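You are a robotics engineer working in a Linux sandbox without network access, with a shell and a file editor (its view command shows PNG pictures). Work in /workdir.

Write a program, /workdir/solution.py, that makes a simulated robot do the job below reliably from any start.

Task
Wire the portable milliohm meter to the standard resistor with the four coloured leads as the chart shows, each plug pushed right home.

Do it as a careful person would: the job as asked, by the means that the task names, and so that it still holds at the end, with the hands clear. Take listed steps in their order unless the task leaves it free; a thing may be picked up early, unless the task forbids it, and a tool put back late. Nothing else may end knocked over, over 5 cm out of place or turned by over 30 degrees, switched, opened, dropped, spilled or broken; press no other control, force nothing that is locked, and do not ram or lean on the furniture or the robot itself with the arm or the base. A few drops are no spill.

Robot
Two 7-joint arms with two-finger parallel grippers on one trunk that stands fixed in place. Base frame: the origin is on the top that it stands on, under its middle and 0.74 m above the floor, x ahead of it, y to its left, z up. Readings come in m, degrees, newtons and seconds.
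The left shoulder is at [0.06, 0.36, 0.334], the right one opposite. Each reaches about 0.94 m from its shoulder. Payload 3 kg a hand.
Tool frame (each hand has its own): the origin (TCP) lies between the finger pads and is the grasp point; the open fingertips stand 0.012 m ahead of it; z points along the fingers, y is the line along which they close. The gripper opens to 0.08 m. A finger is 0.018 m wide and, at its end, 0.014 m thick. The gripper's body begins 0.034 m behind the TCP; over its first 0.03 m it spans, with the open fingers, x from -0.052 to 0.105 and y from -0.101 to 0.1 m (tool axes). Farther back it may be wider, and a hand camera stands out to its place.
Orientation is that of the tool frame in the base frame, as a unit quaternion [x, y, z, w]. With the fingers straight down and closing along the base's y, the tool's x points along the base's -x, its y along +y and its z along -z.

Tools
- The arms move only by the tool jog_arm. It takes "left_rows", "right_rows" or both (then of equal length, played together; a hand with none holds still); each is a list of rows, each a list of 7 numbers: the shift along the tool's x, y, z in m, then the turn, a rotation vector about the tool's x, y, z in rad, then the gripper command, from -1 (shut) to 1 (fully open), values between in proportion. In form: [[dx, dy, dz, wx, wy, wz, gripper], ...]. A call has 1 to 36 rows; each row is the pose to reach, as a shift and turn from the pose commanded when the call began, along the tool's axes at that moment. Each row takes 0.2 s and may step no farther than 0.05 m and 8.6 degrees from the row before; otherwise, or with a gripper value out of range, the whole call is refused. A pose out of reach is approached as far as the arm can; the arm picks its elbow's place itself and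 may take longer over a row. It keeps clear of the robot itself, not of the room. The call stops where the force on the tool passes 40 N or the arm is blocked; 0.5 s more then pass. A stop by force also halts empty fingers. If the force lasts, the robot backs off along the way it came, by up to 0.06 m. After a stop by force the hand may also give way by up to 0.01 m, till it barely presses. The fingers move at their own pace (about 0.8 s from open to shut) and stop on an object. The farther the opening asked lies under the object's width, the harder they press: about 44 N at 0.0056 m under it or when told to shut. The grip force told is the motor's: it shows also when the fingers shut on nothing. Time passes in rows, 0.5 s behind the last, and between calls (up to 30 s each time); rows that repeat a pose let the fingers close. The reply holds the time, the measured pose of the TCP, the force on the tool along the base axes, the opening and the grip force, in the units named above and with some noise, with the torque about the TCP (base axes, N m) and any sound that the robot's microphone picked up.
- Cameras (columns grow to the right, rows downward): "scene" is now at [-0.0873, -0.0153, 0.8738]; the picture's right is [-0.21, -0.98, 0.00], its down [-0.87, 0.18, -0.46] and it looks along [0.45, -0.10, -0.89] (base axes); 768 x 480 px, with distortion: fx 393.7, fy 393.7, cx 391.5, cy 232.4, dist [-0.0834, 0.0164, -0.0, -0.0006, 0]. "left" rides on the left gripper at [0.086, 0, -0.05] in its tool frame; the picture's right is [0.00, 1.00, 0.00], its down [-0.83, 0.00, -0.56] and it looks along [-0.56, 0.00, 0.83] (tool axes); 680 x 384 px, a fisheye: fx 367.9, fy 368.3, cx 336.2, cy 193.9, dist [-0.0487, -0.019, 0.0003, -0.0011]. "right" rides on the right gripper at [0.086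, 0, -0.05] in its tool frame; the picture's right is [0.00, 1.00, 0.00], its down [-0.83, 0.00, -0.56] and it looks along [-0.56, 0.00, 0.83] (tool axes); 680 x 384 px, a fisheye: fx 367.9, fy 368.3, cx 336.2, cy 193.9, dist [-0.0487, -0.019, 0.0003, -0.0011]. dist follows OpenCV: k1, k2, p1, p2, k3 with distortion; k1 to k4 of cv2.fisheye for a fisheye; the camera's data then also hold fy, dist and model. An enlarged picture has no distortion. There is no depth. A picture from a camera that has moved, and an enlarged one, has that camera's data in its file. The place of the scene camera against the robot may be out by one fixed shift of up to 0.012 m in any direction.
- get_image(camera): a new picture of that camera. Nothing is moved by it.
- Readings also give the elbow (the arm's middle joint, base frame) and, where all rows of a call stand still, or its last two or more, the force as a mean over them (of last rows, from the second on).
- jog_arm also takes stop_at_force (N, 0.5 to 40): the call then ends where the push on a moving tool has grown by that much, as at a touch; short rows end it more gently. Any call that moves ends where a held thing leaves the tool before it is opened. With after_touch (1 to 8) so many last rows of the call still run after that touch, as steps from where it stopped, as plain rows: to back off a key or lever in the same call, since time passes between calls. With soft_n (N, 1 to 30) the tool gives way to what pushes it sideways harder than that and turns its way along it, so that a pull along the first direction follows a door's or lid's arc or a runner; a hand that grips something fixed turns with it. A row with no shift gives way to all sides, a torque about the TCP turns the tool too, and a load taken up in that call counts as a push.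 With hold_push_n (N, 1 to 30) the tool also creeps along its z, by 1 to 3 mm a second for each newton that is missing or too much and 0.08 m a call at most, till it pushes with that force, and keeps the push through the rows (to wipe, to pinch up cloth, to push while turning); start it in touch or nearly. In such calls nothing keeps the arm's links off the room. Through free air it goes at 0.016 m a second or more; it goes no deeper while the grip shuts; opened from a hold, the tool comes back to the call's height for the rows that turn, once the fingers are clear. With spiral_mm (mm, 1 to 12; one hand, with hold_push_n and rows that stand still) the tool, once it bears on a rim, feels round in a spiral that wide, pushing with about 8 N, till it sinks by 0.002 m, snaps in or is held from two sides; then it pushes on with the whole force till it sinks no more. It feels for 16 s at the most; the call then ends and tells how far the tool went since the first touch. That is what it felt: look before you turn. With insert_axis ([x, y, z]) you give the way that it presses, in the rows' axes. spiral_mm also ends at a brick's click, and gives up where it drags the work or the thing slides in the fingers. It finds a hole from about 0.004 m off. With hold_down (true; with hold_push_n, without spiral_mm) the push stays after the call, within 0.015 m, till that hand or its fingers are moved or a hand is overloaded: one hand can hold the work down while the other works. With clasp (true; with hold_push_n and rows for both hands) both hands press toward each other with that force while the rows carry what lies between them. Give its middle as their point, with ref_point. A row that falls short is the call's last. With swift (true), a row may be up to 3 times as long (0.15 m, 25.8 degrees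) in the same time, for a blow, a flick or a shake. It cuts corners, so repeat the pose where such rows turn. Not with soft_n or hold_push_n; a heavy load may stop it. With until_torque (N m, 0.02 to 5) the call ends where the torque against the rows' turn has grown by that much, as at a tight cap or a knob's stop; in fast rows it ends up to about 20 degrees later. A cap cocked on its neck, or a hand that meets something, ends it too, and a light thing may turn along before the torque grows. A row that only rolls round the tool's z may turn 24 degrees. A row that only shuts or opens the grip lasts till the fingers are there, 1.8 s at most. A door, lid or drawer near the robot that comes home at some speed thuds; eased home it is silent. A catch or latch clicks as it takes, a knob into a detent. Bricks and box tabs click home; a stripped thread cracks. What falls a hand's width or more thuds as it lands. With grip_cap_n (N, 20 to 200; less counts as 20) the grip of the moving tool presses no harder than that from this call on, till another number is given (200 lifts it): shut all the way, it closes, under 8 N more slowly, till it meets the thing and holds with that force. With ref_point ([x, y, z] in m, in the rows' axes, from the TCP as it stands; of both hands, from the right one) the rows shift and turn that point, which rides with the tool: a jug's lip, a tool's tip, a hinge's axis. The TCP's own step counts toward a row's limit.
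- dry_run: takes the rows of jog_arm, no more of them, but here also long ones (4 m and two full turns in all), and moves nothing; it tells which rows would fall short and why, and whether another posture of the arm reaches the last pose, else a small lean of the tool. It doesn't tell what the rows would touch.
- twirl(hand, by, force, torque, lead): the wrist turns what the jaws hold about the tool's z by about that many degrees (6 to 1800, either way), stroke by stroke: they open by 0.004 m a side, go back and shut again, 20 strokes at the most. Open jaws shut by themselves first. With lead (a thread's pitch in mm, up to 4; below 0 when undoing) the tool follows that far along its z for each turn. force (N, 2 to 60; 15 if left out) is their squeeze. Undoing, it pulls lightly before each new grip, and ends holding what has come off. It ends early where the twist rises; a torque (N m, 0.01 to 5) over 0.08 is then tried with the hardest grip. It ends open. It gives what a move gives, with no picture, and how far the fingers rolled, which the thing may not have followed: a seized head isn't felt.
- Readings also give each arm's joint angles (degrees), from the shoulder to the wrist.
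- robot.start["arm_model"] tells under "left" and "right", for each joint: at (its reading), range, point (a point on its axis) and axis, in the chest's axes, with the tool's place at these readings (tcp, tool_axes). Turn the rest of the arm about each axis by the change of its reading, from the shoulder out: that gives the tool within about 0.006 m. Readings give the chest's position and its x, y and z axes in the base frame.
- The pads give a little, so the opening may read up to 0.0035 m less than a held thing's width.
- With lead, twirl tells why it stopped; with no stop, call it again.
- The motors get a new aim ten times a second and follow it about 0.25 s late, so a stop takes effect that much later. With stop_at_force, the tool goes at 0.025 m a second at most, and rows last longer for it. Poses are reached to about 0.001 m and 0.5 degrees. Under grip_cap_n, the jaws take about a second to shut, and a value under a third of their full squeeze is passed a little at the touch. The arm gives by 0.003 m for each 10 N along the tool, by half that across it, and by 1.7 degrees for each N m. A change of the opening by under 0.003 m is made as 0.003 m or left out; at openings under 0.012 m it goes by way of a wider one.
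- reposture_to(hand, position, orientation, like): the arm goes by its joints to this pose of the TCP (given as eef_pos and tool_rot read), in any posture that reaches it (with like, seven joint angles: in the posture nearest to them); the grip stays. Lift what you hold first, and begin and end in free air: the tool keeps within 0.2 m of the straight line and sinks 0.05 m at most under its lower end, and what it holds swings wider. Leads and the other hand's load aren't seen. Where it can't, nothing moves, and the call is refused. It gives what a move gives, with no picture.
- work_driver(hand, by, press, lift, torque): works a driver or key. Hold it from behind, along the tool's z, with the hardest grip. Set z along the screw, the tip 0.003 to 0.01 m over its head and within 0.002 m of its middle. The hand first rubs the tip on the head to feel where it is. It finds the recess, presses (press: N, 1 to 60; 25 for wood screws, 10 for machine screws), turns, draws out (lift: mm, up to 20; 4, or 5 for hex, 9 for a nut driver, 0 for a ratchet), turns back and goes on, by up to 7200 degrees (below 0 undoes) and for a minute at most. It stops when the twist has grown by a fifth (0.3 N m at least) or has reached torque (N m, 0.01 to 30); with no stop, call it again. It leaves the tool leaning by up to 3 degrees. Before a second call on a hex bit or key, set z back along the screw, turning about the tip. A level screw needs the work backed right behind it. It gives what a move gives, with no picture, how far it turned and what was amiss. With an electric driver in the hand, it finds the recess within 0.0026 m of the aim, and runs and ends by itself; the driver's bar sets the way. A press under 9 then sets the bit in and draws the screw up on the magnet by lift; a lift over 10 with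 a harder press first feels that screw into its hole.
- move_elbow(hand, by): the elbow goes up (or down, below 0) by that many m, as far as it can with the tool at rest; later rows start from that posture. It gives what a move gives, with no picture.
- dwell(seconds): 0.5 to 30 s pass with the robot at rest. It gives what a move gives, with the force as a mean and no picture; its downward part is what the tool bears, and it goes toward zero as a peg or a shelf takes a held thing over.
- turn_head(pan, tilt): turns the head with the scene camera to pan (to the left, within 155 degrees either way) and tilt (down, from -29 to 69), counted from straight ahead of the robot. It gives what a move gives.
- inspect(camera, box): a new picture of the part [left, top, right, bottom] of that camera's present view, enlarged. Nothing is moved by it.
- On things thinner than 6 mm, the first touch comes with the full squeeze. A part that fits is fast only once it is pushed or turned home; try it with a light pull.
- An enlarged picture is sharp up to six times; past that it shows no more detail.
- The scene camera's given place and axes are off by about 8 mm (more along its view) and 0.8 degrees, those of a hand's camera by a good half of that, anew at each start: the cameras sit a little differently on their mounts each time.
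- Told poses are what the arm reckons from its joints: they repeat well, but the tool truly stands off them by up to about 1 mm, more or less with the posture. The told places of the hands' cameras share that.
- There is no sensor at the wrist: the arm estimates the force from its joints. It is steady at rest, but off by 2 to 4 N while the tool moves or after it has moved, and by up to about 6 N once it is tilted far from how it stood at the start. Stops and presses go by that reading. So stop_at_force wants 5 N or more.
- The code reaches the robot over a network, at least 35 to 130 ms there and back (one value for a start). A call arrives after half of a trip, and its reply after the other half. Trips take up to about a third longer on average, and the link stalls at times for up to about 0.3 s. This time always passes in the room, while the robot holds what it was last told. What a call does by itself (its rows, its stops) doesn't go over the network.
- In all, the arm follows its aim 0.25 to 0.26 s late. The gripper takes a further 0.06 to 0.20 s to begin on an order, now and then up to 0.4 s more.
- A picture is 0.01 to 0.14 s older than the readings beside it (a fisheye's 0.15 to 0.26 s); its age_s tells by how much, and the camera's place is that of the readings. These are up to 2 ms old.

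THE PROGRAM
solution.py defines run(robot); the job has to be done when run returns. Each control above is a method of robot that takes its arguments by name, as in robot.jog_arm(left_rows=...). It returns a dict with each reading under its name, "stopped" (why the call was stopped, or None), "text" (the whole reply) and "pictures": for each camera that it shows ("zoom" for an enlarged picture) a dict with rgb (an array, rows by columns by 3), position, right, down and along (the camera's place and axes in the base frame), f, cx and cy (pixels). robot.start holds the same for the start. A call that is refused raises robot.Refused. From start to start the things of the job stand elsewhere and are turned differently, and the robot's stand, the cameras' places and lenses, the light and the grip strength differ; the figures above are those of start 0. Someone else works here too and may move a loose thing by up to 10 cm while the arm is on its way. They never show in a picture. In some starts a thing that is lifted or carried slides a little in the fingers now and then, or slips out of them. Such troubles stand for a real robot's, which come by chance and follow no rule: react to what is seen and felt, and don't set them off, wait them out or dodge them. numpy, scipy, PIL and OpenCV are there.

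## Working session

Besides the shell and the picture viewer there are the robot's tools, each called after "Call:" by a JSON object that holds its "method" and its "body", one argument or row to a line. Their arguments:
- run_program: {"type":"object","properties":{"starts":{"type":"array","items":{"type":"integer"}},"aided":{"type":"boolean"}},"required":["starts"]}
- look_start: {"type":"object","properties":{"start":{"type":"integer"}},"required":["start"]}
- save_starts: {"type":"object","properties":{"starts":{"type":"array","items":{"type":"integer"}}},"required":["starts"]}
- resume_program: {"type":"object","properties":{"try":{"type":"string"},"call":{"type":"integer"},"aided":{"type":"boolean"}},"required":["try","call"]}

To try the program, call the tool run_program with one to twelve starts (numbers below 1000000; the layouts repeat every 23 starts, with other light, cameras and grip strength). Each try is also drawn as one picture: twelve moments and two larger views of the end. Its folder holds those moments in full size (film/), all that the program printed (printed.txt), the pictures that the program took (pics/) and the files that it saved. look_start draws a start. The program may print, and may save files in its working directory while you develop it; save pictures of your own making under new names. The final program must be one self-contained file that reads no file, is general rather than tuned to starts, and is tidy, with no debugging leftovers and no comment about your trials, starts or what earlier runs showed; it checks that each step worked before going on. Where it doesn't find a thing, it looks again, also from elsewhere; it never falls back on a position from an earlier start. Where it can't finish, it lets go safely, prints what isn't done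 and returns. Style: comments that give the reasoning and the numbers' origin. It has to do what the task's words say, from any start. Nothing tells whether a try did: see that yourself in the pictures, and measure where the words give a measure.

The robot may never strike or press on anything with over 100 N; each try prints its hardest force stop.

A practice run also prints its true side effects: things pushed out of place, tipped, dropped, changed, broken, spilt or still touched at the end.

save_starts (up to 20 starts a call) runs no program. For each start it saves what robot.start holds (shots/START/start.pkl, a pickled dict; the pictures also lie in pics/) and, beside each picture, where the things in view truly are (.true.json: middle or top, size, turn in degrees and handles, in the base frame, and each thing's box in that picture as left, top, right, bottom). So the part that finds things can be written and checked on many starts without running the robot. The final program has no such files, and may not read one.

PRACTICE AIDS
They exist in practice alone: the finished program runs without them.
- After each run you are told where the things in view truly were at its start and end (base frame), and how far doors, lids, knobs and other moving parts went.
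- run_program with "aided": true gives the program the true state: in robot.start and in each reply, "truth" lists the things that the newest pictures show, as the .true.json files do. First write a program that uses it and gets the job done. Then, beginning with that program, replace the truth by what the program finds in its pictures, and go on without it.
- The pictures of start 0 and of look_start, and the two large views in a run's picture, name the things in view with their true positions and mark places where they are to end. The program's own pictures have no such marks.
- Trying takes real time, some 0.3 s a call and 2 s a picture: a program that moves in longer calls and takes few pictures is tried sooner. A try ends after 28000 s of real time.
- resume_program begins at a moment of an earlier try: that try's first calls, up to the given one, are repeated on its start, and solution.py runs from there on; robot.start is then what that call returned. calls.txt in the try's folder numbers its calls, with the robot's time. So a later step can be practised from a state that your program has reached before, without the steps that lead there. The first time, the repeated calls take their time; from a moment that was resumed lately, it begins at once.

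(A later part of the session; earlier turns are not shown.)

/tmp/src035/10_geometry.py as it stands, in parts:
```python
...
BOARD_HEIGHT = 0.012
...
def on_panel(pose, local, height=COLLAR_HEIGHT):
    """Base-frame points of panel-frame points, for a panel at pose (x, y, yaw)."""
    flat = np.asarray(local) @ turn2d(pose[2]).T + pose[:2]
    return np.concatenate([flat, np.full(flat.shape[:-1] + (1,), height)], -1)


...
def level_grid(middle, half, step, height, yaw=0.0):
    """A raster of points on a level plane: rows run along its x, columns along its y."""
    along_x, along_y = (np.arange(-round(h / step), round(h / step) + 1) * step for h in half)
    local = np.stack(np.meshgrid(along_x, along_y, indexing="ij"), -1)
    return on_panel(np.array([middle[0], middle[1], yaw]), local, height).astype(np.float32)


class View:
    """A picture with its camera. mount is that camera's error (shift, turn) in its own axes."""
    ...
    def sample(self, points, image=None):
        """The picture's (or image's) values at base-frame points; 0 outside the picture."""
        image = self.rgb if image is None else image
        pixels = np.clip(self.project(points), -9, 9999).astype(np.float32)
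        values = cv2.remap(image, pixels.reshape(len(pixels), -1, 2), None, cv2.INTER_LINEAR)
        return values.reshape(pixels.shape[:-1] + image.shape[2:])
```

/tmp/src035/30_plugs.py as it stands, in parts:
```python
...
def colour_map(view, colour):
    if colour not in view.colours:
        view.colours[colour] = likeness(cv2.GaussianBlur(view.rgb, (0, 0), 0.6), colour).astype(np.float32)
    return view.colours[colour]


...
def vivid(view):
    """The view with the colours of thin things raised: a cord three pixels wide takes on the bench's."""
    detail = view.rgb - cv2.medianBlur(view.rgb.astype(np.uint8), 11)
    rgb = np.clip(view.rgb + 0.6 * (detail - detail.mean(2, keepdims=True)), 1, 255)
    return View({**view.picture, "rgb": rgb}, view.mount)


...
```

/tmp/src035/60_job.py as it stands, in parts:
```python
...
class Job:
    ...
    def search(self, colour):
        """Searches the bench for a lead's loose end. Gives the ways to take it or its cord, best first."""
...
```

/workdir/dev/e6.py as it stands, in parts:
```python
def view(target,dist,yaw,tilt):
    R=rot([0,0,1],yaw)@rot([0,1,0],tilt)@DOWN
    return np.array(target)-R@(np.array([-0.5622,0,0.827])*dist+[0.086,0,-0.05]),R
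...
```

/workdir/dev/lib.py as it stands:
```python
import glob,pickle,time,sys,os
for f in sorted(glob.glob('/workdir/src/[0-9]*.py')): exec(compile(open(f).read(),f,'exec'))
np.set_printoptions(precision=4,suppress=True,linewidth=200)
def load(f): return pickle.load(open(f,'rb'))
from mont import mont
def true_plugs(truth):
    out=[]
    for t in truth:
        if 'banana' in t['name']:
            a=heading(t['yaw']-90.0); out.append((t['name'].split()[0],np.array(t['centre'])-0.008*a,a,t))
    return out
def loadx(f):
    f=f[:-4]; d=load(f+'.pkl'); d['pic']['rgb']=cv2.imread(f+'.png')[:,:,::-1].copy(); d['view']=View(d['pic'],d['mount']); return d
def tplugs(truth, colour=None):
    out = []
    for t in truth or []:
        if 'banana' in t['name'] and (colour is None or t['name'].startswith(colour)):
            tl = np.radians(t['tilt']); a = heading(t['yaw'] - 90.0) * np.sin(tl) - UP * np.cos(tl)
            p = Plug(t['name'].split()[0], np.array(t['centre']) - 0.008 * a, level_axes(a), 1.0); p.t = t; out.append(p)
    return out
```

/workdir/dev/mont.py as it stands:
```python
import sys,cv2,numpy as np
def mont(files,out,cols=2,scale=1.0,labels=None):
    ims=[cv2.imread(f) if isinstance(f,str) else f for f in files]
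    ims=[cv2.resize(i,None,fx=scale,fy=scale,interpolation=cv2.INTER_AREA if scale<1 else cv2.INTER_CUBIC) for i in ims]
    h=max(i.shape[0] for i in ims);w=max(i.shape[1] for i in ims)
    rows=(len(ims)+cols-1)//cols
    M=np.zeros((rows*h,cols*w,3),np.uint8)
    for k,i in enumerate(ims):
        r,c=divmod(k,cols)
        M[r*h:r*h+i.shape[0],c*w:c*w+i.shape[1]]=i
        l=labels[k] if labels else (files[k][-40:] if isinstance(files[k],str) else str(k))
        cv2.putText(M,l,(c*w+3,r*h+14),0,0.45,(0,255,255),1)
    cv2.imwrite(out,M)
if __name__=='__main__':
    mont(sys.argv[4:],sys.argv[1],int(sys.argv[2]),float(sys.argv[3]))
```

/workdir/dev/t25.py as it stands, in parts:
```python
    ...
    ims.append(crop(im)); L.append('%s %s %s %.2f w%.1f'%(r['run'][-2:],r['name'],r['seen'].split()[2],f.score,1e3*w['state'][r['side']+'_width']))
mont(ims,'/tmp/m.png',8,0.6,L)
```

```bash
cd /workdir; cat src/40_arms.py src/50_bench.py src/55_grasps.py
```

```text
# ---------------------------------------------------------------------------- arms

# A hand's pose is (x, y, z, yaw, tilt): the TCP, the direction toward which the hand leans, and
# by how many degrees. The fingers always close along a level line. With a tilt above 0 the
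# camera is on the upper side.
DOWN = np.diag([-1.0, 1.0, -1.0])
CAMERA_PLACE = np.array([0.086, 0.0, -0.05])
CAMERA_SIGHT = unit([-0.56, 0.0, 0.83])
CAMERA_DOWN_TILT = 34.0
FULL_OPENING = 0.08
# A little under the limits of a row, since the commanded pose is known only as it is measured.
ROW_STEP = 0.045
ROW_TURN = 8.0
# 22 rows turn by under 180 degrees, where a rotation vector is still unambiguous.
CALL_ROWS = 22
# Within this distance of its shoulder, and this high, a swinging hand passes short of the chart.
SWING_RADIUS, SWING_HEIGHT = 0.50, 0.27
# Wrist to shoulder (m): the elbow meets its stops at 0.21 and 0.72.
LEAST_STRETCH, EASY_STRETCH, MOST_STRETCH = 0.222, 0.29, 0.69


def block(xs, ys, zs):
    """Points at most 15 mm apart that fill a box."""
    ticks = [np.linspace(low, high, 2 + int((high - low) / 0.015)) for low, high in (xs, ys, zs)]
    return np.array(list(itertools.product(*ticks)))


# The hand's bulk in the tool frame: the fingers opened for a plug, the gripper's body, the box
# behind it, the camera and the wrist.
HULL = np.concatenate([
    block((-0.008, 0.008), (-0.026, 0.026), (-0.034, 0.011)),
    block((-0.022, 0.022), (-0.101, 0.101), (-0.107, -0.035)),
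    block((-0.052, -0.022), (-0.030, 0.030), (-0.082, -0.046)),
    block((0.022, 0.0965), (-0.025, 0.025), (-0.083, -0.0503)),
    block((-0.050, 0.050), (-0.050, 0.050), (-0.140, -0.110)),
    block((-0.070, 0.070), (-0.060, 0.060), (-0.260, -0.140))])


def tool_axes(pose):
    return Rotation.from_euler("ZY", pose[3:], degrees=True).as_matrix() @ DOWN


def pose_with(local, place, yaw, tilt):
    """The hand pose that puts the tool-frame point local at place."""
    pose = np.array([0.0, 0.0, 0.0, yaw, tilt])
    pose[:3] = place - tool_axes(pose) @ local
    return pose


def viewpoint(target, distance, yaw, tilt):
    """The hand pose whose camera looks at target from that distance."""
    return pose_with(CAMERA_PLACE + distance * CAMERA_SIGHT, np.asarray(target), yaw, tilt)


def shifted(pose, shift):
    return pose + np.append(shift, (0.0, 0.0))


def drawn_back(pose, distance):
    return shifted(pose, -distance * tool_axes(pose)[:, 2])


class Setback(Exception):
    """A step did not work; the caller may put things right and try again."""


class Arm:
    """One arm with its gripper and camera. Both arms share one dict of the latest readings."""

    def __init__(self, robot, readings, side):
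        self.robot, self.readings, self.side = robot, readings, side
        self.sign = 1.0 if side == "left" else -1.0
        chest = np.array(readings["chest position"])
        bases = {hand: chest + robot.start["arm_model"][hand]["point"][0] for hand in ("left", "right")}
        self.base = bases[side]
        # What of the robot stands on the bench: the arms' feet and the head's mast, with their radii.
        self.columns = [(bases["left"], 0.09), (bases["right"], 0.09), (chest, 0.05)]
        self.mount = np.zeros(6)
        self.opening = FULL_OPENING
        self.lens = robot.start["pictures"][side]
        self.heard_snap = False
        self.settled = False

    def reading(self, name):
        return np.array(self.readings[f"{self.side}_{name}"], float)

    def pose(self):
        """The measured pose. The last joint tells which whole turn its yaw is in."""
        place = self.reading("eef_pos")
        axes = Rotation.from_quat(self.reading("tool_rot")).as_matrix()
        yaw = wrap(yaw_of(axes[:, 1]) - 90.0,
                   yaw_of(place - self.base) + self.sign * self.reading("joint angles")[6])
        return np.array([*place, yaw, np.degrees(np.arctan2(-axes[:, 2] @ heading(yaw), -axes[2, 2]))])

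    def is_at(self, goal):
        miss = self.pose() - goal
        # After a hard push, an arm that is stretched far ends its next move up to 10 mm short.
        return np.linalg.norm(miss[:3]) < 0.014 and np.abs(wrap(miss[3:])).max() < 4.0

    def easy_yaw(self, place, yaw):
        """That direction, in the whole turn nearest the middle of the last joint's range (-45)."""
        return wrap(yaw, yaw_of(place - self.base) - 45.0 * self.sign)

    def stretch(self, pose):
        """How far the wrist is from the shoulder in that pose, with the elbow up. The lengths
        are the arm model's: TCP to last joint, its offset from the wrist, and the upper arm."""
        fingers = tool_axes(pose)[:, 2]
        joint = pose[:3] - 0.207 * fingers - self.base
        to_elbow = 0.32 * UP - joint
        return np.linalg.norm(joint + 0.088 * unit(to_elbow - (to_elbow @ fingers) * fingers))

    def is_cramped(self, pose):
        """Whether the hand would meet one of the columns. From 0.2 m up, the shoulders jut out."""
        points = pose[:3] + HULL @ tool_axes(pose).T
        return any(np.any(np.hypot(*(points - place).T[:2]) < radius + 0.05 * (points[:, 2] > 0.2))
                   for place, radius in self.columns)

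    def bearing(self, pose):
        """The direction from the shoulder to the last joint."""
        return yaw_of(pose[:3] - 0.207 * tool_axes(pose)[:, 2] - self.base)

    def can_take(self, pose):
        # Down at the bench, the wrist meets its stops once the fingers point 35 degrees outward.
        outward = tool_axes(pose)[:, 2] @ heading(self.bearing(pose))
        # More than 0.1 m past the robot's middle, the forearm comes too near the other arm.
        return (outward < 0.58 and self.sign * pose[1] > -0.1
                and LEAST_STRETCH < self.stretch(pose) < MOST_STRETCH and not self.is_cramped(pose))

    def roomy(self, pose):
        """That pose, moved until the elbow is well off its stop and the hand clear of the robot."""
        while self.stretch(pose) < EASY_STRETCH:
            pose = shifted(pose, 0.01 * heading(yaw_of(pose[:3] - self.base)))
        while self.is_cramped(pose):
            pose = shifted(pose, (0.01, 0.0, 0.0))
        return pose

    def path(self, goals, step=ROW_STEP, turn=ROW_TURN):
        poses = [self.pose()]
        for goal in goals:
            change = goal - poses[-1]
            count = max(1.0, np.linalg.norm(change[:3]) / step, np.linalg.norm(change[3:]) / turn)
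            poses += list(np.linspace(poses[-1], goal, int(np.ceil(count)) + 1)[1:])
        return poses[1:]

    def rows(self, poses):
        place = self.reading("eef_pos")
        axes = Rotation.from_quat(self.reading("tool_rot")).as_matrix()
        return [np.concatenate([(pose[:3] - place) @ axes,
                                Rotation.from_matrix(axes.T @ tool_axes(pose)).as_rotvec()])
                for pose in poses]

    def arguments(self, rows):
        grip = 2.0 * self.opening / FULL_OPENING - 1.0
        return {f"{self.side}_rows": [[*map(float, row), grip] for row in rows]}

    def jog(self, rows, **options):
        reply = self.robot.jog_arm(**self.arguments(rows), **options)
        self.readings.update(reply)
        self.heard_snap |= "snap" in reply["text"]
        self.settled = False
        return reply

    def settle(self):
        """A picture is a quarter of a second old, so one taken right after a move is off by up to 4 mm."""
        if not self.settled:
            self.readings.update(self.robot.dwell(seconds=0.5))
        self.settled = True

    def raise_elbow(self):
        """Over many rows the elbow wanders aside, until the shoulder meets its stop."""
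        if abs((self.reading("elbow") - self.base) @ heading(self.bearing(self.pose()) + 90.0)) > 0.17:
            self.readings.update(self.robot.move_elbow(hand=self.side, by=0.2))
            self.settled = False

    def reaches(self, *goals):
        poses = self.path(goals, 4 * ROW_STEP, 4 * ROW_TURN)
        return "every row is in reach" in self.robot.dry_run(**self.arguments(self.rows(poses)))["text"]

    def move(self, *goals, step=ROW_STEP):
        """Goes through free air by way of the goals, and checks that it has arrived."""
        poses = self.path(goals, step)
        for part in np.array_split(poses, -(-len(poses) // CALL_ROWS)):
            if np.linalg.norm(self.rows(part[:1])[0] / ([0.05] * 3 + [0.15] * 3), np.inf) > 1.0:
                break
            stopped = self.jog(self.rows(part))["stopped"]
            if stopped:
                raise Setback(f"the {self.side} arm {stopped}")
        if not self.is_at(goals[-1]):
            self.settle()
        if not self.is_at(goals[-1]):
            raise Setback(f"the {self.side} arm fell short of its goal")

    def drawn_in(self, pose):
        reach = max(np.hypot(*(part[:3] - self.base)[:2]) for part in (pose, drawn_back(pose, 0.207)))
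        return self.roomy(shifted(pose, max(SWING_HEIGHT - pose[2], 0.0) * UP
                                  - max(reach - SWING_RADIUS, 0.0) * heading(self.bearing(pose))))

    def swing(self, goal):
        """Takes the empty hand from one high pose to another by its joints, with the elbow on top.
        The hand goes in an arc, so it is drawn in for that; one of over 90 degrees takes two calls."""
        start, end = self.drawn_in(self.pose()), self.drawn_in(goal)
        if not self.is_at(start):
            self.move(start)
        stops = [end]
        if abs(self.bearing(end) - self.bearing(start)) > 90.0:
            ahead = self.base + 0.36 * heading((self.bearing(end) + self.bearing(start)) / 2)
            stops.insert(0, np.array([*ahead, (start[3] + end[3]) / 2, 0.0]))
        for stop in stops:
            bearing = self.bearing(stop)
            posture = [-self.sign * bearing, 0.0, 0.0, 135.0, 0.0, 80.0, self.sign * (stop[3] - bearing)]
            try:
                self.readings.update(self.robot.reposture_to(
                    hand=self.side, position=stop[:3].tolist(), like=[float(angle) for angle in posture],
                    orientation=Rotation.from_matrix(tool_axes(stop)).as_quat().tolist()))
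                self.settled = False
            except self.robot.Refused:
                self.move(stop)
            if self.readings["stopped"]:
                raise Setback(f"the {self.side} arm {self.readings['stopped']}")
        if not self.is_at(goal):
            self.move(goal)

    def feel(self, goal, force, step=0.005):
        """Goes slowly toward goal; tells whether it touched something on the way."""
        return bool(self.jog(self.rows(self.path([goal], step)), stop_at_force=force)["stopped"])

    def grip(self, opening):
        """Opens or shuts the fingers where they are; gives the opening that they reach."""
        self.opening = opening
        self.jog(np.zeros((2, 6)))
        return float(self.reading("width"))

    def look(self, points=None, margin=0.0):
        """A picture from the hand's camera; enlarged, if points (with a margin in m) are given."""
        self.settle()
        if points is None:
            return View(self.robot.get_image(camera=self.side)["pictures"][self.side], self.mount)
        axes = Rotation.from_quat(self.reading("tool_rot")).as_matrix()
        along = axes @ CAMERA_SIGHT
        wide = View({**self.lens, "position": self.reading("eef_pos") + axes @ CAMERA_PLACE,
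                     "right": axes[:, 1], "down": np.cross(along, axes[:, 1]), "along": along}, self.mount)
        return View(enlarge(self.robot, self.side, wide, points, margin), self.mount)


def enlarge(robot, camera, wide, points, margin):
    """The enlarged picture of that part of the wide view which holds the points and a margin."""
    corners = margin * np.concatenate([wide.axes.T[:2], -wide.axes.T[:2]])
    pixels = wide.project(np.reshape(points, (-1, 1, 3)) + corners).reshape(-1, 2)
    low = np.clip(pixels.min(0), 0, wide.size - 40)
    high = np.clip(pixels.max(0), low + 40, wide.size)
    return robot.inspect(camera=camera, box=[int(v) for v in (*low, *high)])["pictures"]["zoom"]


# ---------------------------------------------------------------------------- bench

# The rest of the kit in the frame of the meter as it was laid out: the board under it, and the
# chart that leans back from the board's far edge.
BOARD_MIDDLE, BOARD_HALF = (0.055, -0.090), (0.160, 0.220)
CHART_MIDDLE, CHART_HALF, CHART_HEIGHT = (0.320, -0.020), (0.097, 0.240), 0.265
SEATED_TOP = PANEL_HEIGHT + 0.042
# With the TCP this high, a held plug passes over the arches of the cords that are plugged in.
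TRAVEL_HEIGHT = 0.21


class Bench:
    """What stands where on the bench, and which sockets have their plugs."""

    def __init__(self, panels):
        self.panels = dict(panels)
        self.kit = panels["meter"]
        self.seated = set()

    def socket(self, name):
        return on_panel(self.panels[SOCKETS[name][0]], SOCKETS[name][2])

    def middle(self):
        return np.mean([self.socket(name) for name in SOCKETS], 0)

    def free(self, names):
        return [name for name in names if name not in self.seated]

    def follow(self, view, panel):
        """Takes over a panel's new pose, if the view shows its free sockets more than 3 mm off."""
        names = self.free(name for name in SOCKETS if SOCKETS[name][0] == panel)
        if not names:
            return

        def shift(pose):
            return max(np.linalg.norm(on_panel(pose, SOCKETS[name][2]) - self.socket(name)) for name in names)

        before = self.panels[panel]
        collars = [collar for collar in find_collars(view, before, (0.15, 0.19)) if is_bare(view, collar[0])]
        pose = min(panel_poses(collars, names, before[2]), key=shift, default=before)
        if shift(pose) > 0.003:
            self.panels[panel] = pose

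    def sockets_seen(self, view, middle, reach):
        """The sockets round middle that the view shows in their places, each with how far off it seems."""
        return {name: place - self.socket(name) for place, _ in find_collars(view, middle, (reach, reach))
                for name in SOCKETS if np.linalg.norm(place - self.socket(name)) < 0.008}

    def bare_sockets(self, view, panel):
        return {name for name, offset in self.sockets_seen(view, self.panels[panel], 0.1).items()
                if is_bare(view, self.socket(name) + offset)}

    def beside_board(self, sign, distance):
        """The y of a line that far from the board's left (sign 1) or right edge; 0 gives its middle."""
        return on_panel(self.kit, BOARD_MIDDLE)[1] + sign * (BOARD_HALF[1] + distance)

    def height(self, points, margin=0.0, loose=()):
        """The top of whatever stands within margin of these points; loose are plugs lying about."""
        def local(pose):
            return (points[..., :2] - pose[:2]) @ turn2d(pose[2])

        def within(flat, half):
            return np.all(np.abs(flat) < np.add(half, margin), -1)

        on_chart = local(self.kit) - CHART_MIDDLE
        slope = ramp(on_chart[..., 0] + margin, -CHART_HALF[0], CHART_HALF[0] - 0.01)
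        tops = [BOARD_HEIGHT * within(local(self.kit) - BOARD_MIDDLE, BOARD_HALF),
                CHART_HEIGHT * slope * within(on_chart, CHART_HALF)]
        tops += [PANEL_HEIGHT * within(local(pose), PANEL_HALF[name]) for name, pose in self.panels.items()]
        tops += [SEATED_TOP * within(points[..., :2] - self.socket(name)[:2], BODY_HALF_WIDTH)
                 for name in self.seated]
        tops += [(plug.middle[2] + BODY_HALF_WIDTH)
                 * within(local([*plug.middle[:2], yaw_of(plug.axis)]), (BODY_HALF_LENGTH, BODY_HALF_WIDTH))
                 for plug in loose]
        return np.max(tops, 0)

    def clearance(self, pose, margin, loose=()):
        """How far the hand could sink from that pose."""
        points = pose[:3] + HULL @ tool_axes(pose).T
        return float(np.min(points[:, 2] - self.height(points, margin, loose)))

    def holds(self, pose):
        """Whether the hand stays this side of the chart's back; machines stand behind the bench."""
        return np.max(pose[0] + HULL @ tool_axes(pose)[0]) < on_panel(self.kit, CHART_MIDDLE)[0] + CHART_HALF[0] + 0.05

    def aloft(self, arm, pose, height):
        """The pose over this one in which the hand is free to travel."""
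        pose = arm.roomy(shifted(pose, max(height - pose[2], 0.0) * UP))
        return shifted(pose, max(0.03 - self.clearance(pose, 0.02), 0.0) * UP)

    def travel(self, arm, *goals, height=TRAVEL_HEIGHT):
        """Lifts the hand to that height at least, and takes it over the goals in turn."""
        poses = [arm.pose(), *arm.path(goals, 3 * ROW_STEP, 3 * ROW_TURN)]
        arm.move(*[self.aloft(arm, pose, height) for pose in poses])
        arm.raise_elbow()


# ---------------------------------------------------------------------------- grasps

# A plug lying flat is taken near its rear, with the hand leaning over its cord. It then points
# 40 degrees off the fingers, and stands upright once the hand leans that much the other way. With
# more tilt the gripper would meet the bench, with much less its camera would later meet the panel.
BEST_TILT, LEAST_TILT = 50.0, 43.0
GRASP_BACK = 0.011
GRASP_OPENING = 0.024
# Closing fingers turn a plug into line; from further askew, they also squeeze it toward their tips.
MOST_SKEW = 12.0
# Where the pads bear on a held plug (tool frame); it turns about this point when it slips.
PAD_CONTACT = np.array([-0.004, 0.0, 0.007])


class Grasp:
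    """A way for an arm to take a lying plug: with that tilt, turned by that much from leaning over
    the cord, and that far off the body toward the pin. Those that do not fit a socket serve to
    move the plug to a better place."""

    def __init__(self, arm, turn=0.0, tilt=BEST_TILT, off_body=0.0):
        self.arm, self.turn, self.tilt, self.off_body = arm, turn, tilt, off_body
        self.skew = wrap(2.0 * turn) / 2.0
        self.fits_socket = abs(turn) <= MOST_SKEW and tilt >= LEAST_TILT and not off_body
        self.opening = GRASP_OPENING + 0.0006 * max(abs(self.skew) - MOST_SKEW, 0.0)

    def pose(self, plug):
        place = plug.middle + (self.off_body - GRASP_BACK * self.fits_socket) * plug.axis
        # The fingers' lowest corner (12 mm ahead of the TCP, 9 mm aside) stays 1 mm off the top.
        place[2] += heading(self.tilt) @ (0.012, 0.009, 0.0) + 0.001 - BODY_HALF_WIDTH
        return np.array([*place, self.arm.easy_yaw(place, yaw_of(-plug.axis) + self.turn), self.tilt])

    def is_open(self, bench, plug, margin, loose=()):
        """Whether the hand can come down on the plug in this way."""
        pose = self.pose(plug)
        return (self.arm.can_take(shifted(pose, 0.04 * UP)) and bench.holds(pose)
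                and bench.clearance(pose, margin + (self.opening - GRASP_OPENING) / 2, loose) > 0.001)

    def cost(self, plug):
        """Lowest for a straight grasp that fits a socket, well within the arm's reach."""
        stretch = self.arm.stretch(shifted(self.pose(plug), 0.04 * UP))
        if self.fits_socket:
            detour = (BEST_TILT - self.tilt) / 5
        else:
            detour = 3.5 + self.tilt / 50 + abs(wrap(self.turn)) / 360 + 100 * abs(self.off_body)
        return detour + abs(self.skew) / 10 + 30 * max(0.26 - stretch, 0.0) + 10 * max(stretch - 0.5, 0.0)

    def has_caught(self, target, opening):
        """Whether fingers that have shut to that opening hold the target and no cord with it."""
        if isinstance(target, Cord):
            return THINNEST_CORD < opening < THICKEST_CORD
        widest = WIDEST_FLAT * np.abs(target.axes[2, 1:]).sum()
        return (THINNEST_CORD if self.off_body else NARROWEST_FLAT) < opening < widest

    def holding(self, colour):
        """The plug in the tool frame, as it lies in the fingers once they have turned it into line."""
        lying = Plug(colour, np.zeros(3), np.eye(3))
        pose = self.pose(lying)
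        pose[3] -= self.skew
        return lying.into(pose[:3], tool_axes(pose))


def all_grasps(arms):
    turns = np.add.outer((0.0, 180.0), (0.0, -MOST_SKEW, MOST_SKEW, -25.0, 25.0, -40.0, 40.0)).ravel()
    # Where no finger gets beside the body, the pin or the cord just behind the boot may be free.
    return [Grasp(*choice) for choice in itertools.product(
        arms, turns, (BEST_TILT, LEAST_TILT, 25.0, 0.0), (0.0, 0.026, -0.034))]


def pitch_of(held):
    """The angle between a held plug and the fingers."""
    return float(np.degrees(np.arctan2(held.axis[0], held.axis[2])))


def turned_in_hand(held, angle):
    turn = Rotation.from_euler("y", angle, degrees=True).as_matrix()
    return held.out_of(PAD_CONTACT - turn @ PAD_CONTACT, turn)
```

```bash
cd /workdir/dev; cat > t41.py <<'E'
from lib import *
import re
def cord_length(view, colour, middle, half, yaw, dbg=None):
    plan = view.sample(level_grid(middle, half, 0.001, BOARD_HEIGHT, yaw))
    like = view.sample(level_grid(middle, half, 0.001, BOARD_HEIGHT, yaw), colour_map(vivid(view), colour))
    thin = cv2.morphologyEx(like, cv2.MORPH_TOPHAT, np.ones((9, 9)))
    top = np.log(plan.max(2)+10)
    dark = cv2.morphologyEx(top, cv2.MORPH_BLACKHAT, np.ones((9, 9)))
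    m = (thin>0.5)&(dark>0.3)
    if dbg is not None: dbg.append(np.concatenate([plan, np.repeat(255*thin[...,None],3,2), np.repeat(255.*m[...,None],3,2)],1)[::-1])
    return (thin>0.5).sum()/4, m.sum()/4
dbg=[]
for r in sorted(glob.glob('../runs/036*')):
    out=[]
    for k,f in enumerate(sorted(glob.glob(r+'/x*scene_carry_second.png'), key=lambda f:int(re.search(r'/x(\d+)',f)[1]))):
        d=loadx(f); v=View(d['pic'])
        kit=np.array([0.267,-0.1,0.0])
        out.append(tuple(int(x) for x in cord_length(v,'black',on_panel(kit,(-0.115,-0.15)),(0.05,0.13),0.0, dbg if k in (0,2) else None)))
    print(r[-8:],out)
im=np.concatenate([np.concatenate(dbg[i:i+2],1) for i in range(0,len(dbg),2)],0)
cv2.imwrite('/tmp/m.png',im[:,:,::-1])
E
python3 t41.py
```

```text
start111 [(209, 173), (207, 172), (206, 176), (207, 178), (204, 172), (206, 175)]
start120 [(274, 210), (269, 207), (264, 206), (266, 209), (285, 221), (291, 226), (281, 220), (287, 228), (287, 231), (290, 231), (279, 220), (301, 235)]
start122 [(218, 125), (215, 124), (191, 121), (192, 119), (186, 121), (190, 122)]
start134 [(209, 171), (209, 173), (198, 165), (196, 164), (186, 163), (188, 166)]
start136 []
_start19 [(209, 161), (228, 182), (290, 228), (302, 229), (299, 230), (310, 236)]
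_start42 [(238, 162), (237, 167), (241, 168), (238, 167), (230, 171), (235, 173)]
_start76 [(476, 347), (459, 342), (265, 173), (265, 174), (260, 178), (259, 172)]
_start88 [(365, 322), (350, 302), (156, 126), (156, 124), (154, 123), (154, 124)]
_start99 [(290, 214), (366, 281), (183, 142), (178, 141), (178, 138), (193, 145)][ WARN:0@5.730] global loadsave.cpp:1063 imwrite_ Unsupported depth image for selected encoder is fallbacked to CV_8U.
```

View /tmp/m.png

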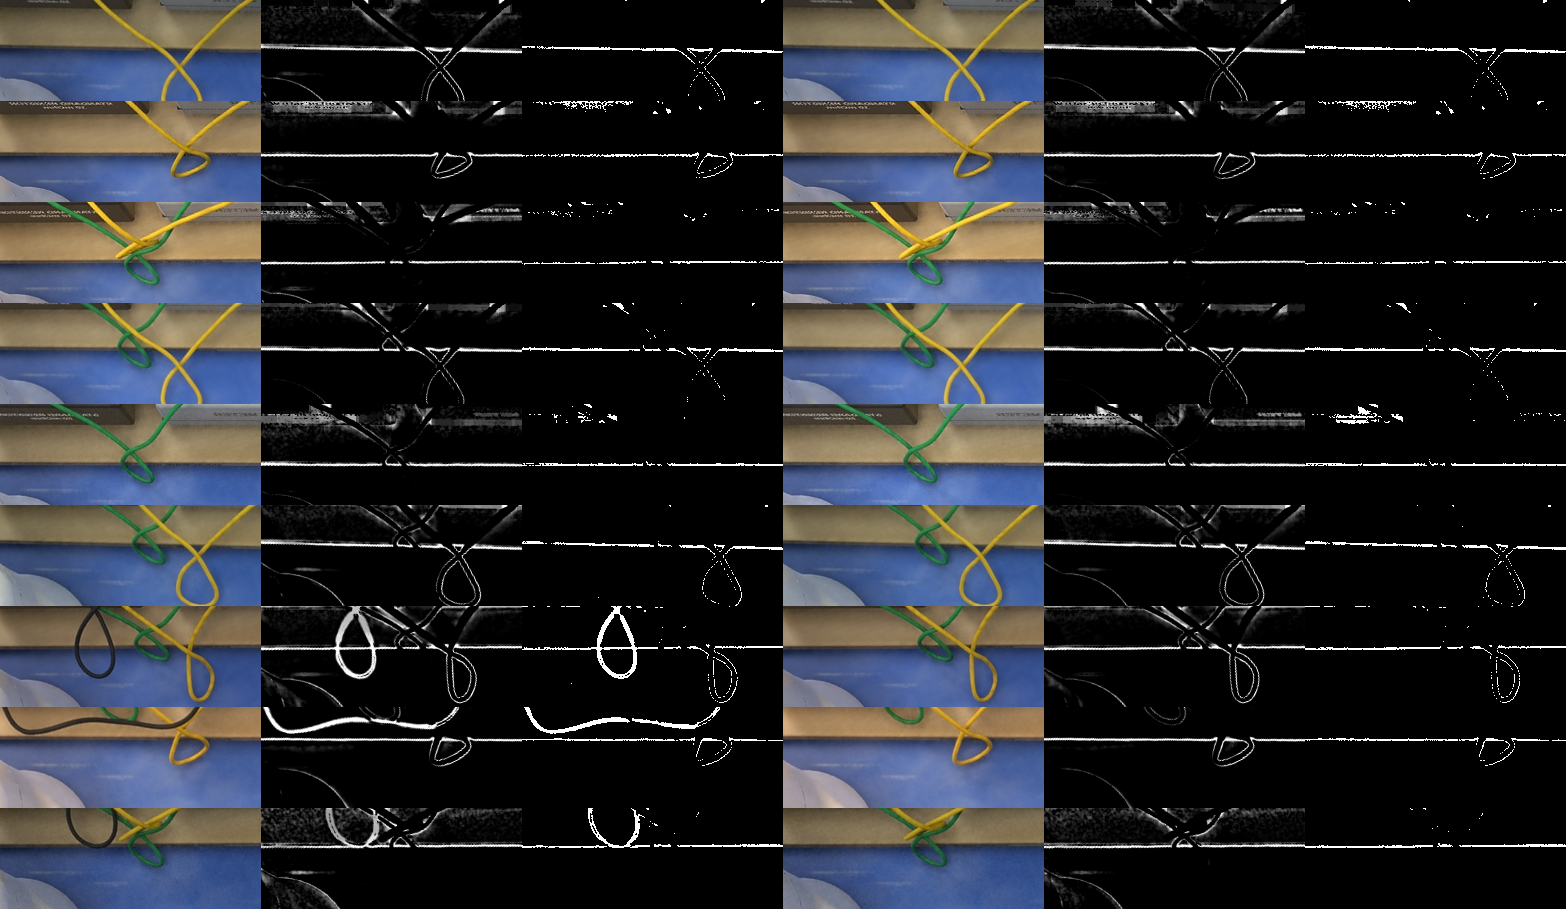

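```bash
cd /workdir/dev; cat > t41.py <<'E'
from lib import *
import re
def new_cord(before, after, colour, grid, thr):
    change = np.log((after.sample(grid) + 10.0) / (before.sample(grid) + 10.0))
    change = np.linalg.norm(change, axis=2)
    thin = cv2.morphologyEx(change, cv2.MORPH_TOPHAT, np.ones((9, 9)))
    return int(np.sum((thin > thr) & (after.sample(grid, colour_map(after, colour)) > 0.5)) / 4)
for r in sorted(glob.glob('../runs/036*')):
    fs=sorted(glob.glob(r+'/x*scene_carry_second.png'), key=lambda f:int(re.search(r'/x(\d+)',f)[1]))
    if not fs: continue
    vs=[View(loadx(f)['pic']) for f in fs]
    kit=np.array([0.267,-0.1,0.0]); grid=level_grid(on_panel(kit,(-0.115,-0.15)),(0.05,0.13),0.001,BOARD_HEIGHT)
    first=View(loadx(sorted(glob.glob(r+'/x*scene_carry_first.png'), key=lambda f:int(re.search(r'/x(\d+)',f)[1]))[-1])['pic'])
    for thr in (0.5,0.7):
        print(r[-8:],thr,[new_cord(vs[-1],v,'black',grid,thr) for v in vs[:6]], [new_cord(first,v,'black',grid,thr) for v in vs[:6]])
E
python3 t41.py
```

```text
start111 0.5 [0, 0, 0, 0, 0, 0] [34, 34, 34, 32, 35, 32]
start111 0.7 [0, 0, 0, 0, 0, 0] [10, 11, 12, 12, 14, 13]
start120 0.5 [4, 3, 0, 0, 0, 0] [75, 76, 75, 75, 74, 72]
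start120 0.7 [1, 1, 0, 0, 0, 0] [38, 39, 39, 39, 39, 36]
start122 0.5 [0, 0, 0, 0, 0, 0] [20, 19, 18, 18, 15, 15]
start122 0.7 [0, 0, 0, 0, 0, 0] [7, 7, 5, 4, 6, 5]
start134 0.5 [0, 0, 0, 0, 0, 0] [22, 22, 24, 25, 16, 17]
start134 0.7 [0, 0, 0, 0, 0, 0] [4, 4, 5, 5, 7, 6]
_start19 0.5 [13, 13, 0, 0, 0, 0] [57, 54, 38, 36, 35, 40]
_start19 0.7 [10, 9, 0, 0, 0, 0] [23, 21, 13, 12, 11, 13]
_start42 0.5 [0, 0, 0, 0, 0, 0] [12, 13, 12, 13, 12, 12]
_start42 0.7 [0, 0, 0, 0, 0, 0] [4, 5, 5, 5, 5, 6]
_start76 0.5 [155, 149, 0, 0, 0, 0] [158, 160, 5, 5, 6, 6]
_start76 0.7 [141, 139, 0, 0, 0, 0] [140, 142, 1, 1, 2, 2]
_start88 0.5 [125, 129, 0, 0, 0, 0] [134, 133, 3, 4, 4, 4]
_start88 0.7 [119, 125, 0, 0, 0, 0] [128, 128, 0, 0, 1, 1]
_start99 0.5 [126, 170, 0, 0, 0, 0] [101, 141, 3, 3, 2, 11]
_start99 0.7 [104, 141, 0, 0, 0, 0] [87, 119, 1, 1, 1, 8]
```

```bash
cd /workdir; grep -E '^(OPTION|TOW|HANG|=====|Setback|GAP|PLOUGH|SNAG|Not done)' runs/036_start111/printed.txt | cut -c1-110 | tr '\n' ';' | sed 's/=====/\n/g'; echo; echo; grep -n -B12 -A3 '40 N\|passed' runs/036_start120/printed.txt | cut -c1-260 | head -40
```

```text
OPTION Plug 0.4 [ 0.233 -0.673  0.006] right 0.0 50.0 0.0;
 green P2 right;HANG [ 0.2661 -0.659   0.006 ] 60 [  0.3294  -0.6997   0.58   170.       0.    ] 0.1;GAP -0.2 snap;OPTION Plug 3.8 [ 0.31  -0.605  0.006] right -12.0 50.0 0.0;
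 green U- right;GAP 0.0 snap;OPTION Plug 1.8 [0.118 0.223 0.006] left 0.0 50.0 0.0;
 yellow U+ left;HANG [0.2653 0.3011 0.006 ] -60 [   0.3249    0.3553    0.58   -160.        0.    ] 4.4;GAP 0.4 snap;TOW Plug 8.4 [0.251 0.218 0.006] left 25.0 43.0 0.0;OPTION Plug 1.2 [0.364 0.282 0.006] left 0.0 50.0 0.0;
 yellow P1 left;GAP 0.4 snap;OPTION Plug 1.7 [ 0.113 -0.597  0.006] right 0.0 50.0 0.0;
 black C2 right;HANG [ 0.2432 -0.6555  0.006 ] 45 [  0.3013  -0.6774   0.58   180.       0.    ] 0.0;GAP -0.2 snap;TOW Plug 5.3 [ 0.278 -0.651  0.006] right 0.0 0.0 0.0;OPTION Plug 1.3 [ 0.227 -0.713  0.006] right 0.0 50.0 0.0;
 black I- right;Setback: again;OPTION Plug 1.7 [ 0.229 -0.71   0.006] right 0.0 50.0 0.0;
 black I- right;Setback: again;OPTION Plug 1.2 [ 0.229 -0.709  0.006] right 0.0 50.0 0.0;
 black I- right;GAP -0.4 snap;TOW Cord 24.7 [ 0.521 -0.45   0.006] right 180.0 0.0 0.0;Setback: the fingers did not close on the black lead alone;TOW Cord 26.5 [ 0.521 -0.45   0.006] right 180.0 0.0 0.0;Setback: the fingers did not close on the black lead alone;OPTION Plug 18.7 [ 0.331 -0.369  0.074] right 0.0 43.0 0.0;Setback: the black plug is not where it was seen;TOW Plug 26.5 [ 0.242 -0.169  0.074] right 180.0 43.0 0.0;Setback: the black plug is not where it was seen;TOW Plug 26.5 [ 0.331 -0.372  0.074] right 192.0 50.0 0.0;Setback: the fingers did not close on the black lead alone;Setback: the black lead could not be reached;TOW Cord 30.7 [ 0.521 -0.45   0.006] right 0.0 25.0 0.0;Setback: the fingers did not close on the black lead alone;TOW Plug 30.9 [ 0.236 -0.168  0.074] right 192.0 50.0 0.0;Setback: the black plug is not where it was seen;Not done: the black lead does not join I- and C2.;

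15-#15 find_kit/dwel t=22.9 w=26 None
16-#16 find_kit/get_ t=22.9 w=27 x016_left_find_kit
17-#17 calibrate/dry_ t=22.9 w=28 every row is in reach
18-#18 calibrate/jog_ t=26.3 w=30 l 12  [0.2464, -0.1829, 0.224] F [0.8, -2.5, -0.8] w 0.0801 q [81, 17, -9, 112, -1, 62, -18] 
19-#19 calibrate/dwel t=27.4 w=31 None
20-#20 calibrate/get_ t=27.4 w=33 x020_left_calibrate
21-#21 calibrate/dry_ t=27.4 w=33 every row is in reach
22-#22 calibrate/jog_ t=30.6 w=35 l 12  [0.2734, -0.2046, 0.1837] F [-0.8, -1.4, -0.7] w 0.0801 q [67, 20, 3, 115, -1, 45, -110] 
23-#23 calibrate/dwel t=31.7 w=37 None
24-#24 calibrate/get_ t=31.7 w=38 x024_left_calibrate
25-#25 calibrate/dry_ t=31.7 w=38 every row is in reach
26-#26 calibrate/jog_ t=33.4 w=39 l 5  [0.3064, -0.2054, 0.2001] F [-1.8, 0.4, -1.6] w 0.0801 q [49, 33, 10, 93, 28, 79, -133] 
27:#27 calibrate/dwel t=34.5 w=40 None
28-#28 calibrate/get_ t=34.5 w=42 x028_left_calibrate
29-#29 calibrate/jog_ t=36.0 w=44 l 4  [0.3069, -0.2041, 0.319] F [-2.0, -0.9, -1.8] w 0.0801 q [47, 26, 11, 87, 27, 90, -127] 
30-#30 rest/jog_ t=38.1 w=46 l 4  [0.2084, -0.0563, 0.3201] F [-1.9, -1.2, -1.7] w 0.0801 q [44, -5, 13, 127, 33, 84, -135] 
--
87-#76 survey/dwel t=104.0 w=124 None
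88-#77 survey/get_ t=104.0 w=126 x077_right_survey
89-      T [0.262, -0.634, 0.006] -9 90 | [0.255, -0.673, 0.006] -9 90
90-#78 survey/jog_ t=105.5 w=127 r 4  [0.3989, -0.6808, 0.3215] F [0.1, 1.4, 0.3] w 0.0801 q [-27, 8, -7, 110, -21, 98, -30] 
91-#79 survey/dwel t=106.6 w=128 None
92-#80 survey/get_ t=106.6 w=129 x080_right_survey
93-      T [0.262, -0.634, 0.006] -9 90 | [0.255, -0.673, 0.006] -9 90
94-SURVEY -1 0.31 [('green', [0.27, -0.635, 0.006], -10, 0.89), ('green', [0.262, -0.675, 0.006], -10, 0.87), ('black', [0.186, -0.562, 0.006], 0, 0.91), ('black', [0.181, -0.602, 0.006], 0, 0.87)]
95-OPTION Plug 0.9 [ 0.27  -0.635  0.006] right 0.0 50.0 0.0
96-#81 approach/jog_ t=110.1 w=133 r 6  [0.2798, -0.6368, 0.2098] F [0.2, 0.0, -0.9] w 0.0297 q [-29, 5, -10, 134, -22, 87, -19] 
97-#82 approach/dry_ t=110.1 w=134 every row is in reach
98-#83 approach/jog_ t=116.9 w=139 r 8 {'stop_at_force': 15.0} [0.2816, -0.6378, 0.0561] F [-1.5, 2.3, 0.8] w 0.0297 q [-32, 26, -8, 133, -21, 68, -14] 
99:#84 look_closely/dwel t=118.0 w=140 None
100-#85 look_closely/insp t=118.0 w=141 x085_right_look_closely
101-      T [0.262, -0.634, 0.006] -9 90 | [0.255, -0.673, 0.006] -9 90
102-#86 take/jog_ t=119.4 w=143 r 3  [0.2804, -0.6374, 0.0336] F [0.6, 1.9, 1.0] w 0.0234 q [-32, 29, -8, 132, -22, 65, -14] 
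--
991-#738 take_aim/insp t=1148.8 w=2510 x738_left_take_aim
992-      T [0.235, -0.169, 0.145] 101 0 | [0.297, -0.35, 0.075] -179 0
993-SEEN 40 s46 [ 1.9 13.1] own [array([-1.5,  0.6])] acr 2 
994-#739 enter/jog_ t=1151.0 w=2517 r 6  [0.239, -0.1681, 0.1153] F [-0.4, 1.5, -1.0] w 0.015 q [50, -1, -16, 159, 25, 59, -165] 
995-#740 sideways_error/dwel t=1152.1 w=2519 None
996-#741 sideways_error/insp t=1152.1 w=2520 x741_right_sideways_error
```

```bash
cd /workdir; grep -n -B14 -A3 '^OUT\|^MOVED' runs/036_start111/printed.txt | cut -c1-200 | head -50; echo; grep -n 'stopped in' runs/036_start120/printed.txt | grep -v 'changed by as much' | cut -c1-330
```

```text
801-#595 let_go/jog_ t=902.4 w=2008 r 2  [0.2421, -0.1678, 0.0953] F [-0.6, 0.7, 2.0] w 0.0222 q [50, 8, -18, 153, 29, 65, -171] 
802-#596 let_go/jog_ t=903.3 w=2008 r 1  [0.2711, -0.1677, 0.121] F [-2.4, 0.6, 0.1] w 0.0222 q [49, 7, -19, 149, 25, 70, -169] 
803-#597 push_home/jog_ t=904.3 w=2009 r 2  [0.2625, -0.1669, 0.1283] F [0.1, -0.1, 1.0] w 0.0222 q [51, -6, -17, 160, 20, 55, -161] 
804-#598 push_home/dwel t=905.3 w=2010 None
805-#599 push_home/insp t=905.3 w=2010 x599_right_push_home
806-      T [0.297, -0.35, 0.075] -180 0 | [0.232, -0.168, 0.075] -90 0
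807-GAP -0.4 snap
808-#600 withdraw/jog_ t=914.9 w=2017 r 12 {'stop_at_force': 8.0} [0.2619, -0.1668, 0.3498] F [-0.6, 0.3, -0.3] w 0.0222 q [47, -33, -13, 146, 11, 92, -145] 
809-#601 rest/jog_ t=916.0 w=2018 l 3  [0.3054, 0.0346, 0.27] F [5.2, 0.7, -2.2] w 0.0796 q [-62, 44, 79, 156, 75, 66, 21] 
810-#602 rest/repo t=919.4 w=2021 l 0  [0.2117, 0.6863, 0.3347] F [1.5, 0.9, -1.1] w 0.0796 q [-64, -20, -1, 137, 0, 83, 0] 
811-#603 check_kit/repo t=924.2 w=2024 r 0  [0.2524, -0.1678, 0.2912] F [-1.3, 0.9, 0.3] w 0.0222 q [42, -19, -13, 146, 19, 95, 25] 
812-#604 check_kit/dwel t=925.2 w=2024 None
813-#605 check_kit/insp t=925.2 w=2025 x605_right_check_kit
814-      T [0.297, -0.35, 0.075] -180 0 | [0.232, -0.168, 0.075] -90 0
815:OUT ['I+', 'I-'] [ 0.2671 -0.1    -0.0216]
816-#606 check_kit/jog_ t=927.3 w=2027 r 5  [0.3173, -0.3504, 0.2911] F [-0.6, 1.2, 0.6] w 0.0794 q [30, -17, -28, 142, -3, 101, 8] 
817-#607 check_kit/dwel t=928.3 w=2028 None
818-#608 check_kit/insp t=928.3 w=2028 x608_right_check_kit

1003:#745 press/jog_ t=1157.9 w=2539 r 6 {'hold_push_n': 30.0} [0.2411, -0.167, 0.0984] F [0.2, 1.9, -0.4] w 0.0112 q [50, 3, -15, 157, 26, 58, -168] ['stopped in row 3 (right hand): the force on the tool passed its limit at 40 N (the readings are from after the stop); the commanded pose is now the me']
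```

```bash
cd /workdir; sed -n 975,1020p runs/036_start120/printed.txt | cut -c1-200; python3 dev/mont.py /tmp/m.png 2 1.1 runs/036_start111/x605_right_check_kit.png runs/036_start111/x608_right_check_kit.png
```

```text
#726 carry_second/jog_ t=1137.9 w=2484 r 4  [0.2415, -0.1709, 0.1242] F [-0.5, 1.3, -0.2] w 0.015 q [48, -7, -19, 164, 33, 56, -157] 
#727 carry_second/dwel t=1139.0 w=2487 None
#728 carry_second/insp t=1139.0 w=2488 x728_scene_carry_second
      T [0.234, -0.169, 0.105] 101 1 | [0.297, -0.35, 0.075] -179 0
DRAPE 5 1 [31, -173, 86] [[82, -211, 52], [-33, -68, 150], [-39, -74, 160], [22, -278, 112]] [(0, 11), (1, 91)]
#729 carry_second/jog_ t=1140.7 w=2493 r 1  [0.2418, -0.1701, 0.1647] F [-0.4, 1.4, -1.7] w 0.015 q [46, -16, -18, 164, 28, 62, -151] 
#730 connect/jog_ t=1141.5 w=2495 r 1  [0.2406, -0.1708, 0.1642] F [-0.4, 1.5, -1.9] w 0.015 q [46, -15, -18, 164, 28, 62, -151] 
#731 connect/repo t=1144.6 w=2500 l 0  [0.3046, 0.0326, 0.2701] F [-2.9, 3.2, -1.8] w 0.0801 q [-62, 47, 79, 156, 75, 64, 21] 
#732 connect/jog_ t=1145.8 w=2502 l 3  [0.3062, 0.0336, 0.1753] F [-4.0, 3.3, -0.8] w 0.0801 q [-47, 56, 59, 149, 67, 62, 12] 
#733 enter/jog_ t=1146.5 w=2504 r 1  [0.2417, -0.1712, 0.1644] F [-0.4, 1.7, -1.4] w 0.015 q [46, -15, -19, 164, 28, 62, -151] 
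#734 take_aim/dwel t=1147.6 w=2505 None
#735 take_aim/insp t=1147.6 w=2506 x735_right_take_aim
      T [0.235, -0.169, 0.145] 101 0 | [0.297, -0.35, 0.075] -179 0
#736 take_aim/dwel t=1148.8 w=2508 None
#737 take_aim/insp t=1148.8 w=2509 x737_left_take_aim
      T [0.235, -0.169, 0.145] 101 0 | [0.297, -0.35, 0.075] -179 0
#738 take_aim/insp t=1148.8 w=2510 x738_left_take_aim
      T [0.235, -0.169, 0.145] 101 0 | [0.297, -0.35, 0.075] -179 0
SEEN 40 s46 [ 1.9 13.1] own [array([-1.5,  0.6])] acr 2 
#739 enter/jog_ t=1151.0 w=2517 r 6  [0.239, -0.1681, 0.1153] F [-0.4, 1.5, -1.0] w 0.015 q [50, -1, -16, 159, 25, 59, -165] 
#740 sideways_error/dwel t=1152.1 w=2519 None
#741 sideways_error/insp t=1152.1 w=2520 x741_right_sideways_error
      T [0.231, -0.169, 0.095] 120 1 | [0.297, -0.35, 0.075] -179 0
SIDE 0.1 0.9 0.77 True
#742 enter/jog_ t=1153.0 w=2523 r 1  [0.2391, -0.1671, 0.1131] F [-0.7, 1.6, -1.0] w 0.015 q [50, -1, -15, 158, 25, 59, -165] 
#743 enter/jog_ t=1155.2 w=2530 r 7 {'stop_at_force': 6.0} [0.2392, -0.1668, 0.105] F [0.1, 2.9, -0.9] w 0.015 q [50, 1, -15, 158, 26, 58, -166] ["stopped in row 7 (right hand): the force on the tool 
LEFT [-0.1  0.  10.7]
#744 push_home/jog_ t=1156.8 w=2535 r 8 {'stop_at_force': 9.0} [0.2393, -0.1667, 0.0999] F [1.6, 1.9, -4.3] w 0.015 q [50, 2, -15, 158, 26, 58, -167] ["stopped in row 5 (right hand): the force on the 
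#745 press/jog_ t=1157.9 w=2539 r 6 {'hold_push_n': 30.0} [0.2411, -0.167, 0.0984] F [0.2, 1.9, -0.4] w 0.0112 q [50, 3, -15, 157, 26, 58, -168] ['stopped in row 3 (right hand): the force on the tool 
#746 press/jog_ t=1159.7 w=2545 r 6 {'hold_push_n': 30.0} [0.2416, -0.1669, 0.0944] F [-4.0, -4.0, 32.1] w 0.0112 q [50, 4, -15, 157, 27, 58, -168] ['heard: snap']
#747 press/jog_ t=1160.4 w=2548 r 1  [0.2414, -0.1669, 0.0944] F [-0.4, -0.5, 9.3] w 0.0112 q [50, 4, -14, 157, 27, 58, -168] 
#748 let_go/jog_ t=1162.0 w=2551 r 2  [0.2413, -0.167, 0.0944] F [-0.4, 1.5, 1.6] w 0.022 q [50, 4, -14, 157, 27, 57, -168] 
#749 let_go/jog_ t=1162.8 w=2552 r 1  [0.2663, -0.1668, 0.1235] F [-1.2, 2.8, -3.4] w 0.022 q [48, 1, -16, 154, 23, 63, -166] 
#750 push_home/jog_ t=1163.8 w=2552 r 2  [0.2628, -0.1677, 0.128] F [-1.4, 1.1, -1.2] w 0.022 q [48, -6, -14, 160, 20, 55, -162] 
#751 push_home/dwel t=1164.9 w=2553 None
#752 push_home/insp t=1164.9 w=2554 x752_right_push_home
      T [0.232, -0.167, 0.075] 89 0 | [0.297, -0.35, 0.075] -178 0
GAP 0.3 snap
#753 withdraw/jog_ t=1174.5 w=2560 r 12 {'stop_at_force': 8.0} [0.2619, -0.1675, 0.3503] F [-1.1, 1.4, -2.2] w 0.022 q [45, -33, -12, 146, 12, 92, -146] 
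#754 rest/jog_ t=1175.6 w=2562 l 3  [0.3056, 0.0342, 0.2694] F [-4.0, 2.6, -1.3] w 0.0801 q [-62, 45, 79, 156, 76, 65, 20] 
#755 rest/repo t=1179.2 w=2564 l 0  [0.2126, 0.6865, 0.334] F [0.3, -0.2, 1.0] w 0.0801 q [-63, -20, -2, 137, 0, 83, 1] 
#756 check_kit/repo t=1184.0 w=2568 r 0  [0.2527, -0.1671, 0.2913] F [1.3, 2.0, 0.1] w 0.022 q [42, -19, -12, 146, 19, 95, 25] 
#757 check_kit/dwel t=1185.1 w=2569 None
#758 check_kit/insp t=1185.1 w=2570 x758_right_check_kit
      T [0.232, -0.167, 0.075] 89 0 | [0.297, -0.35, 0.075] -178 0
BARE ['I+'] [ 0.2672 -0.1002  0.0328]
```

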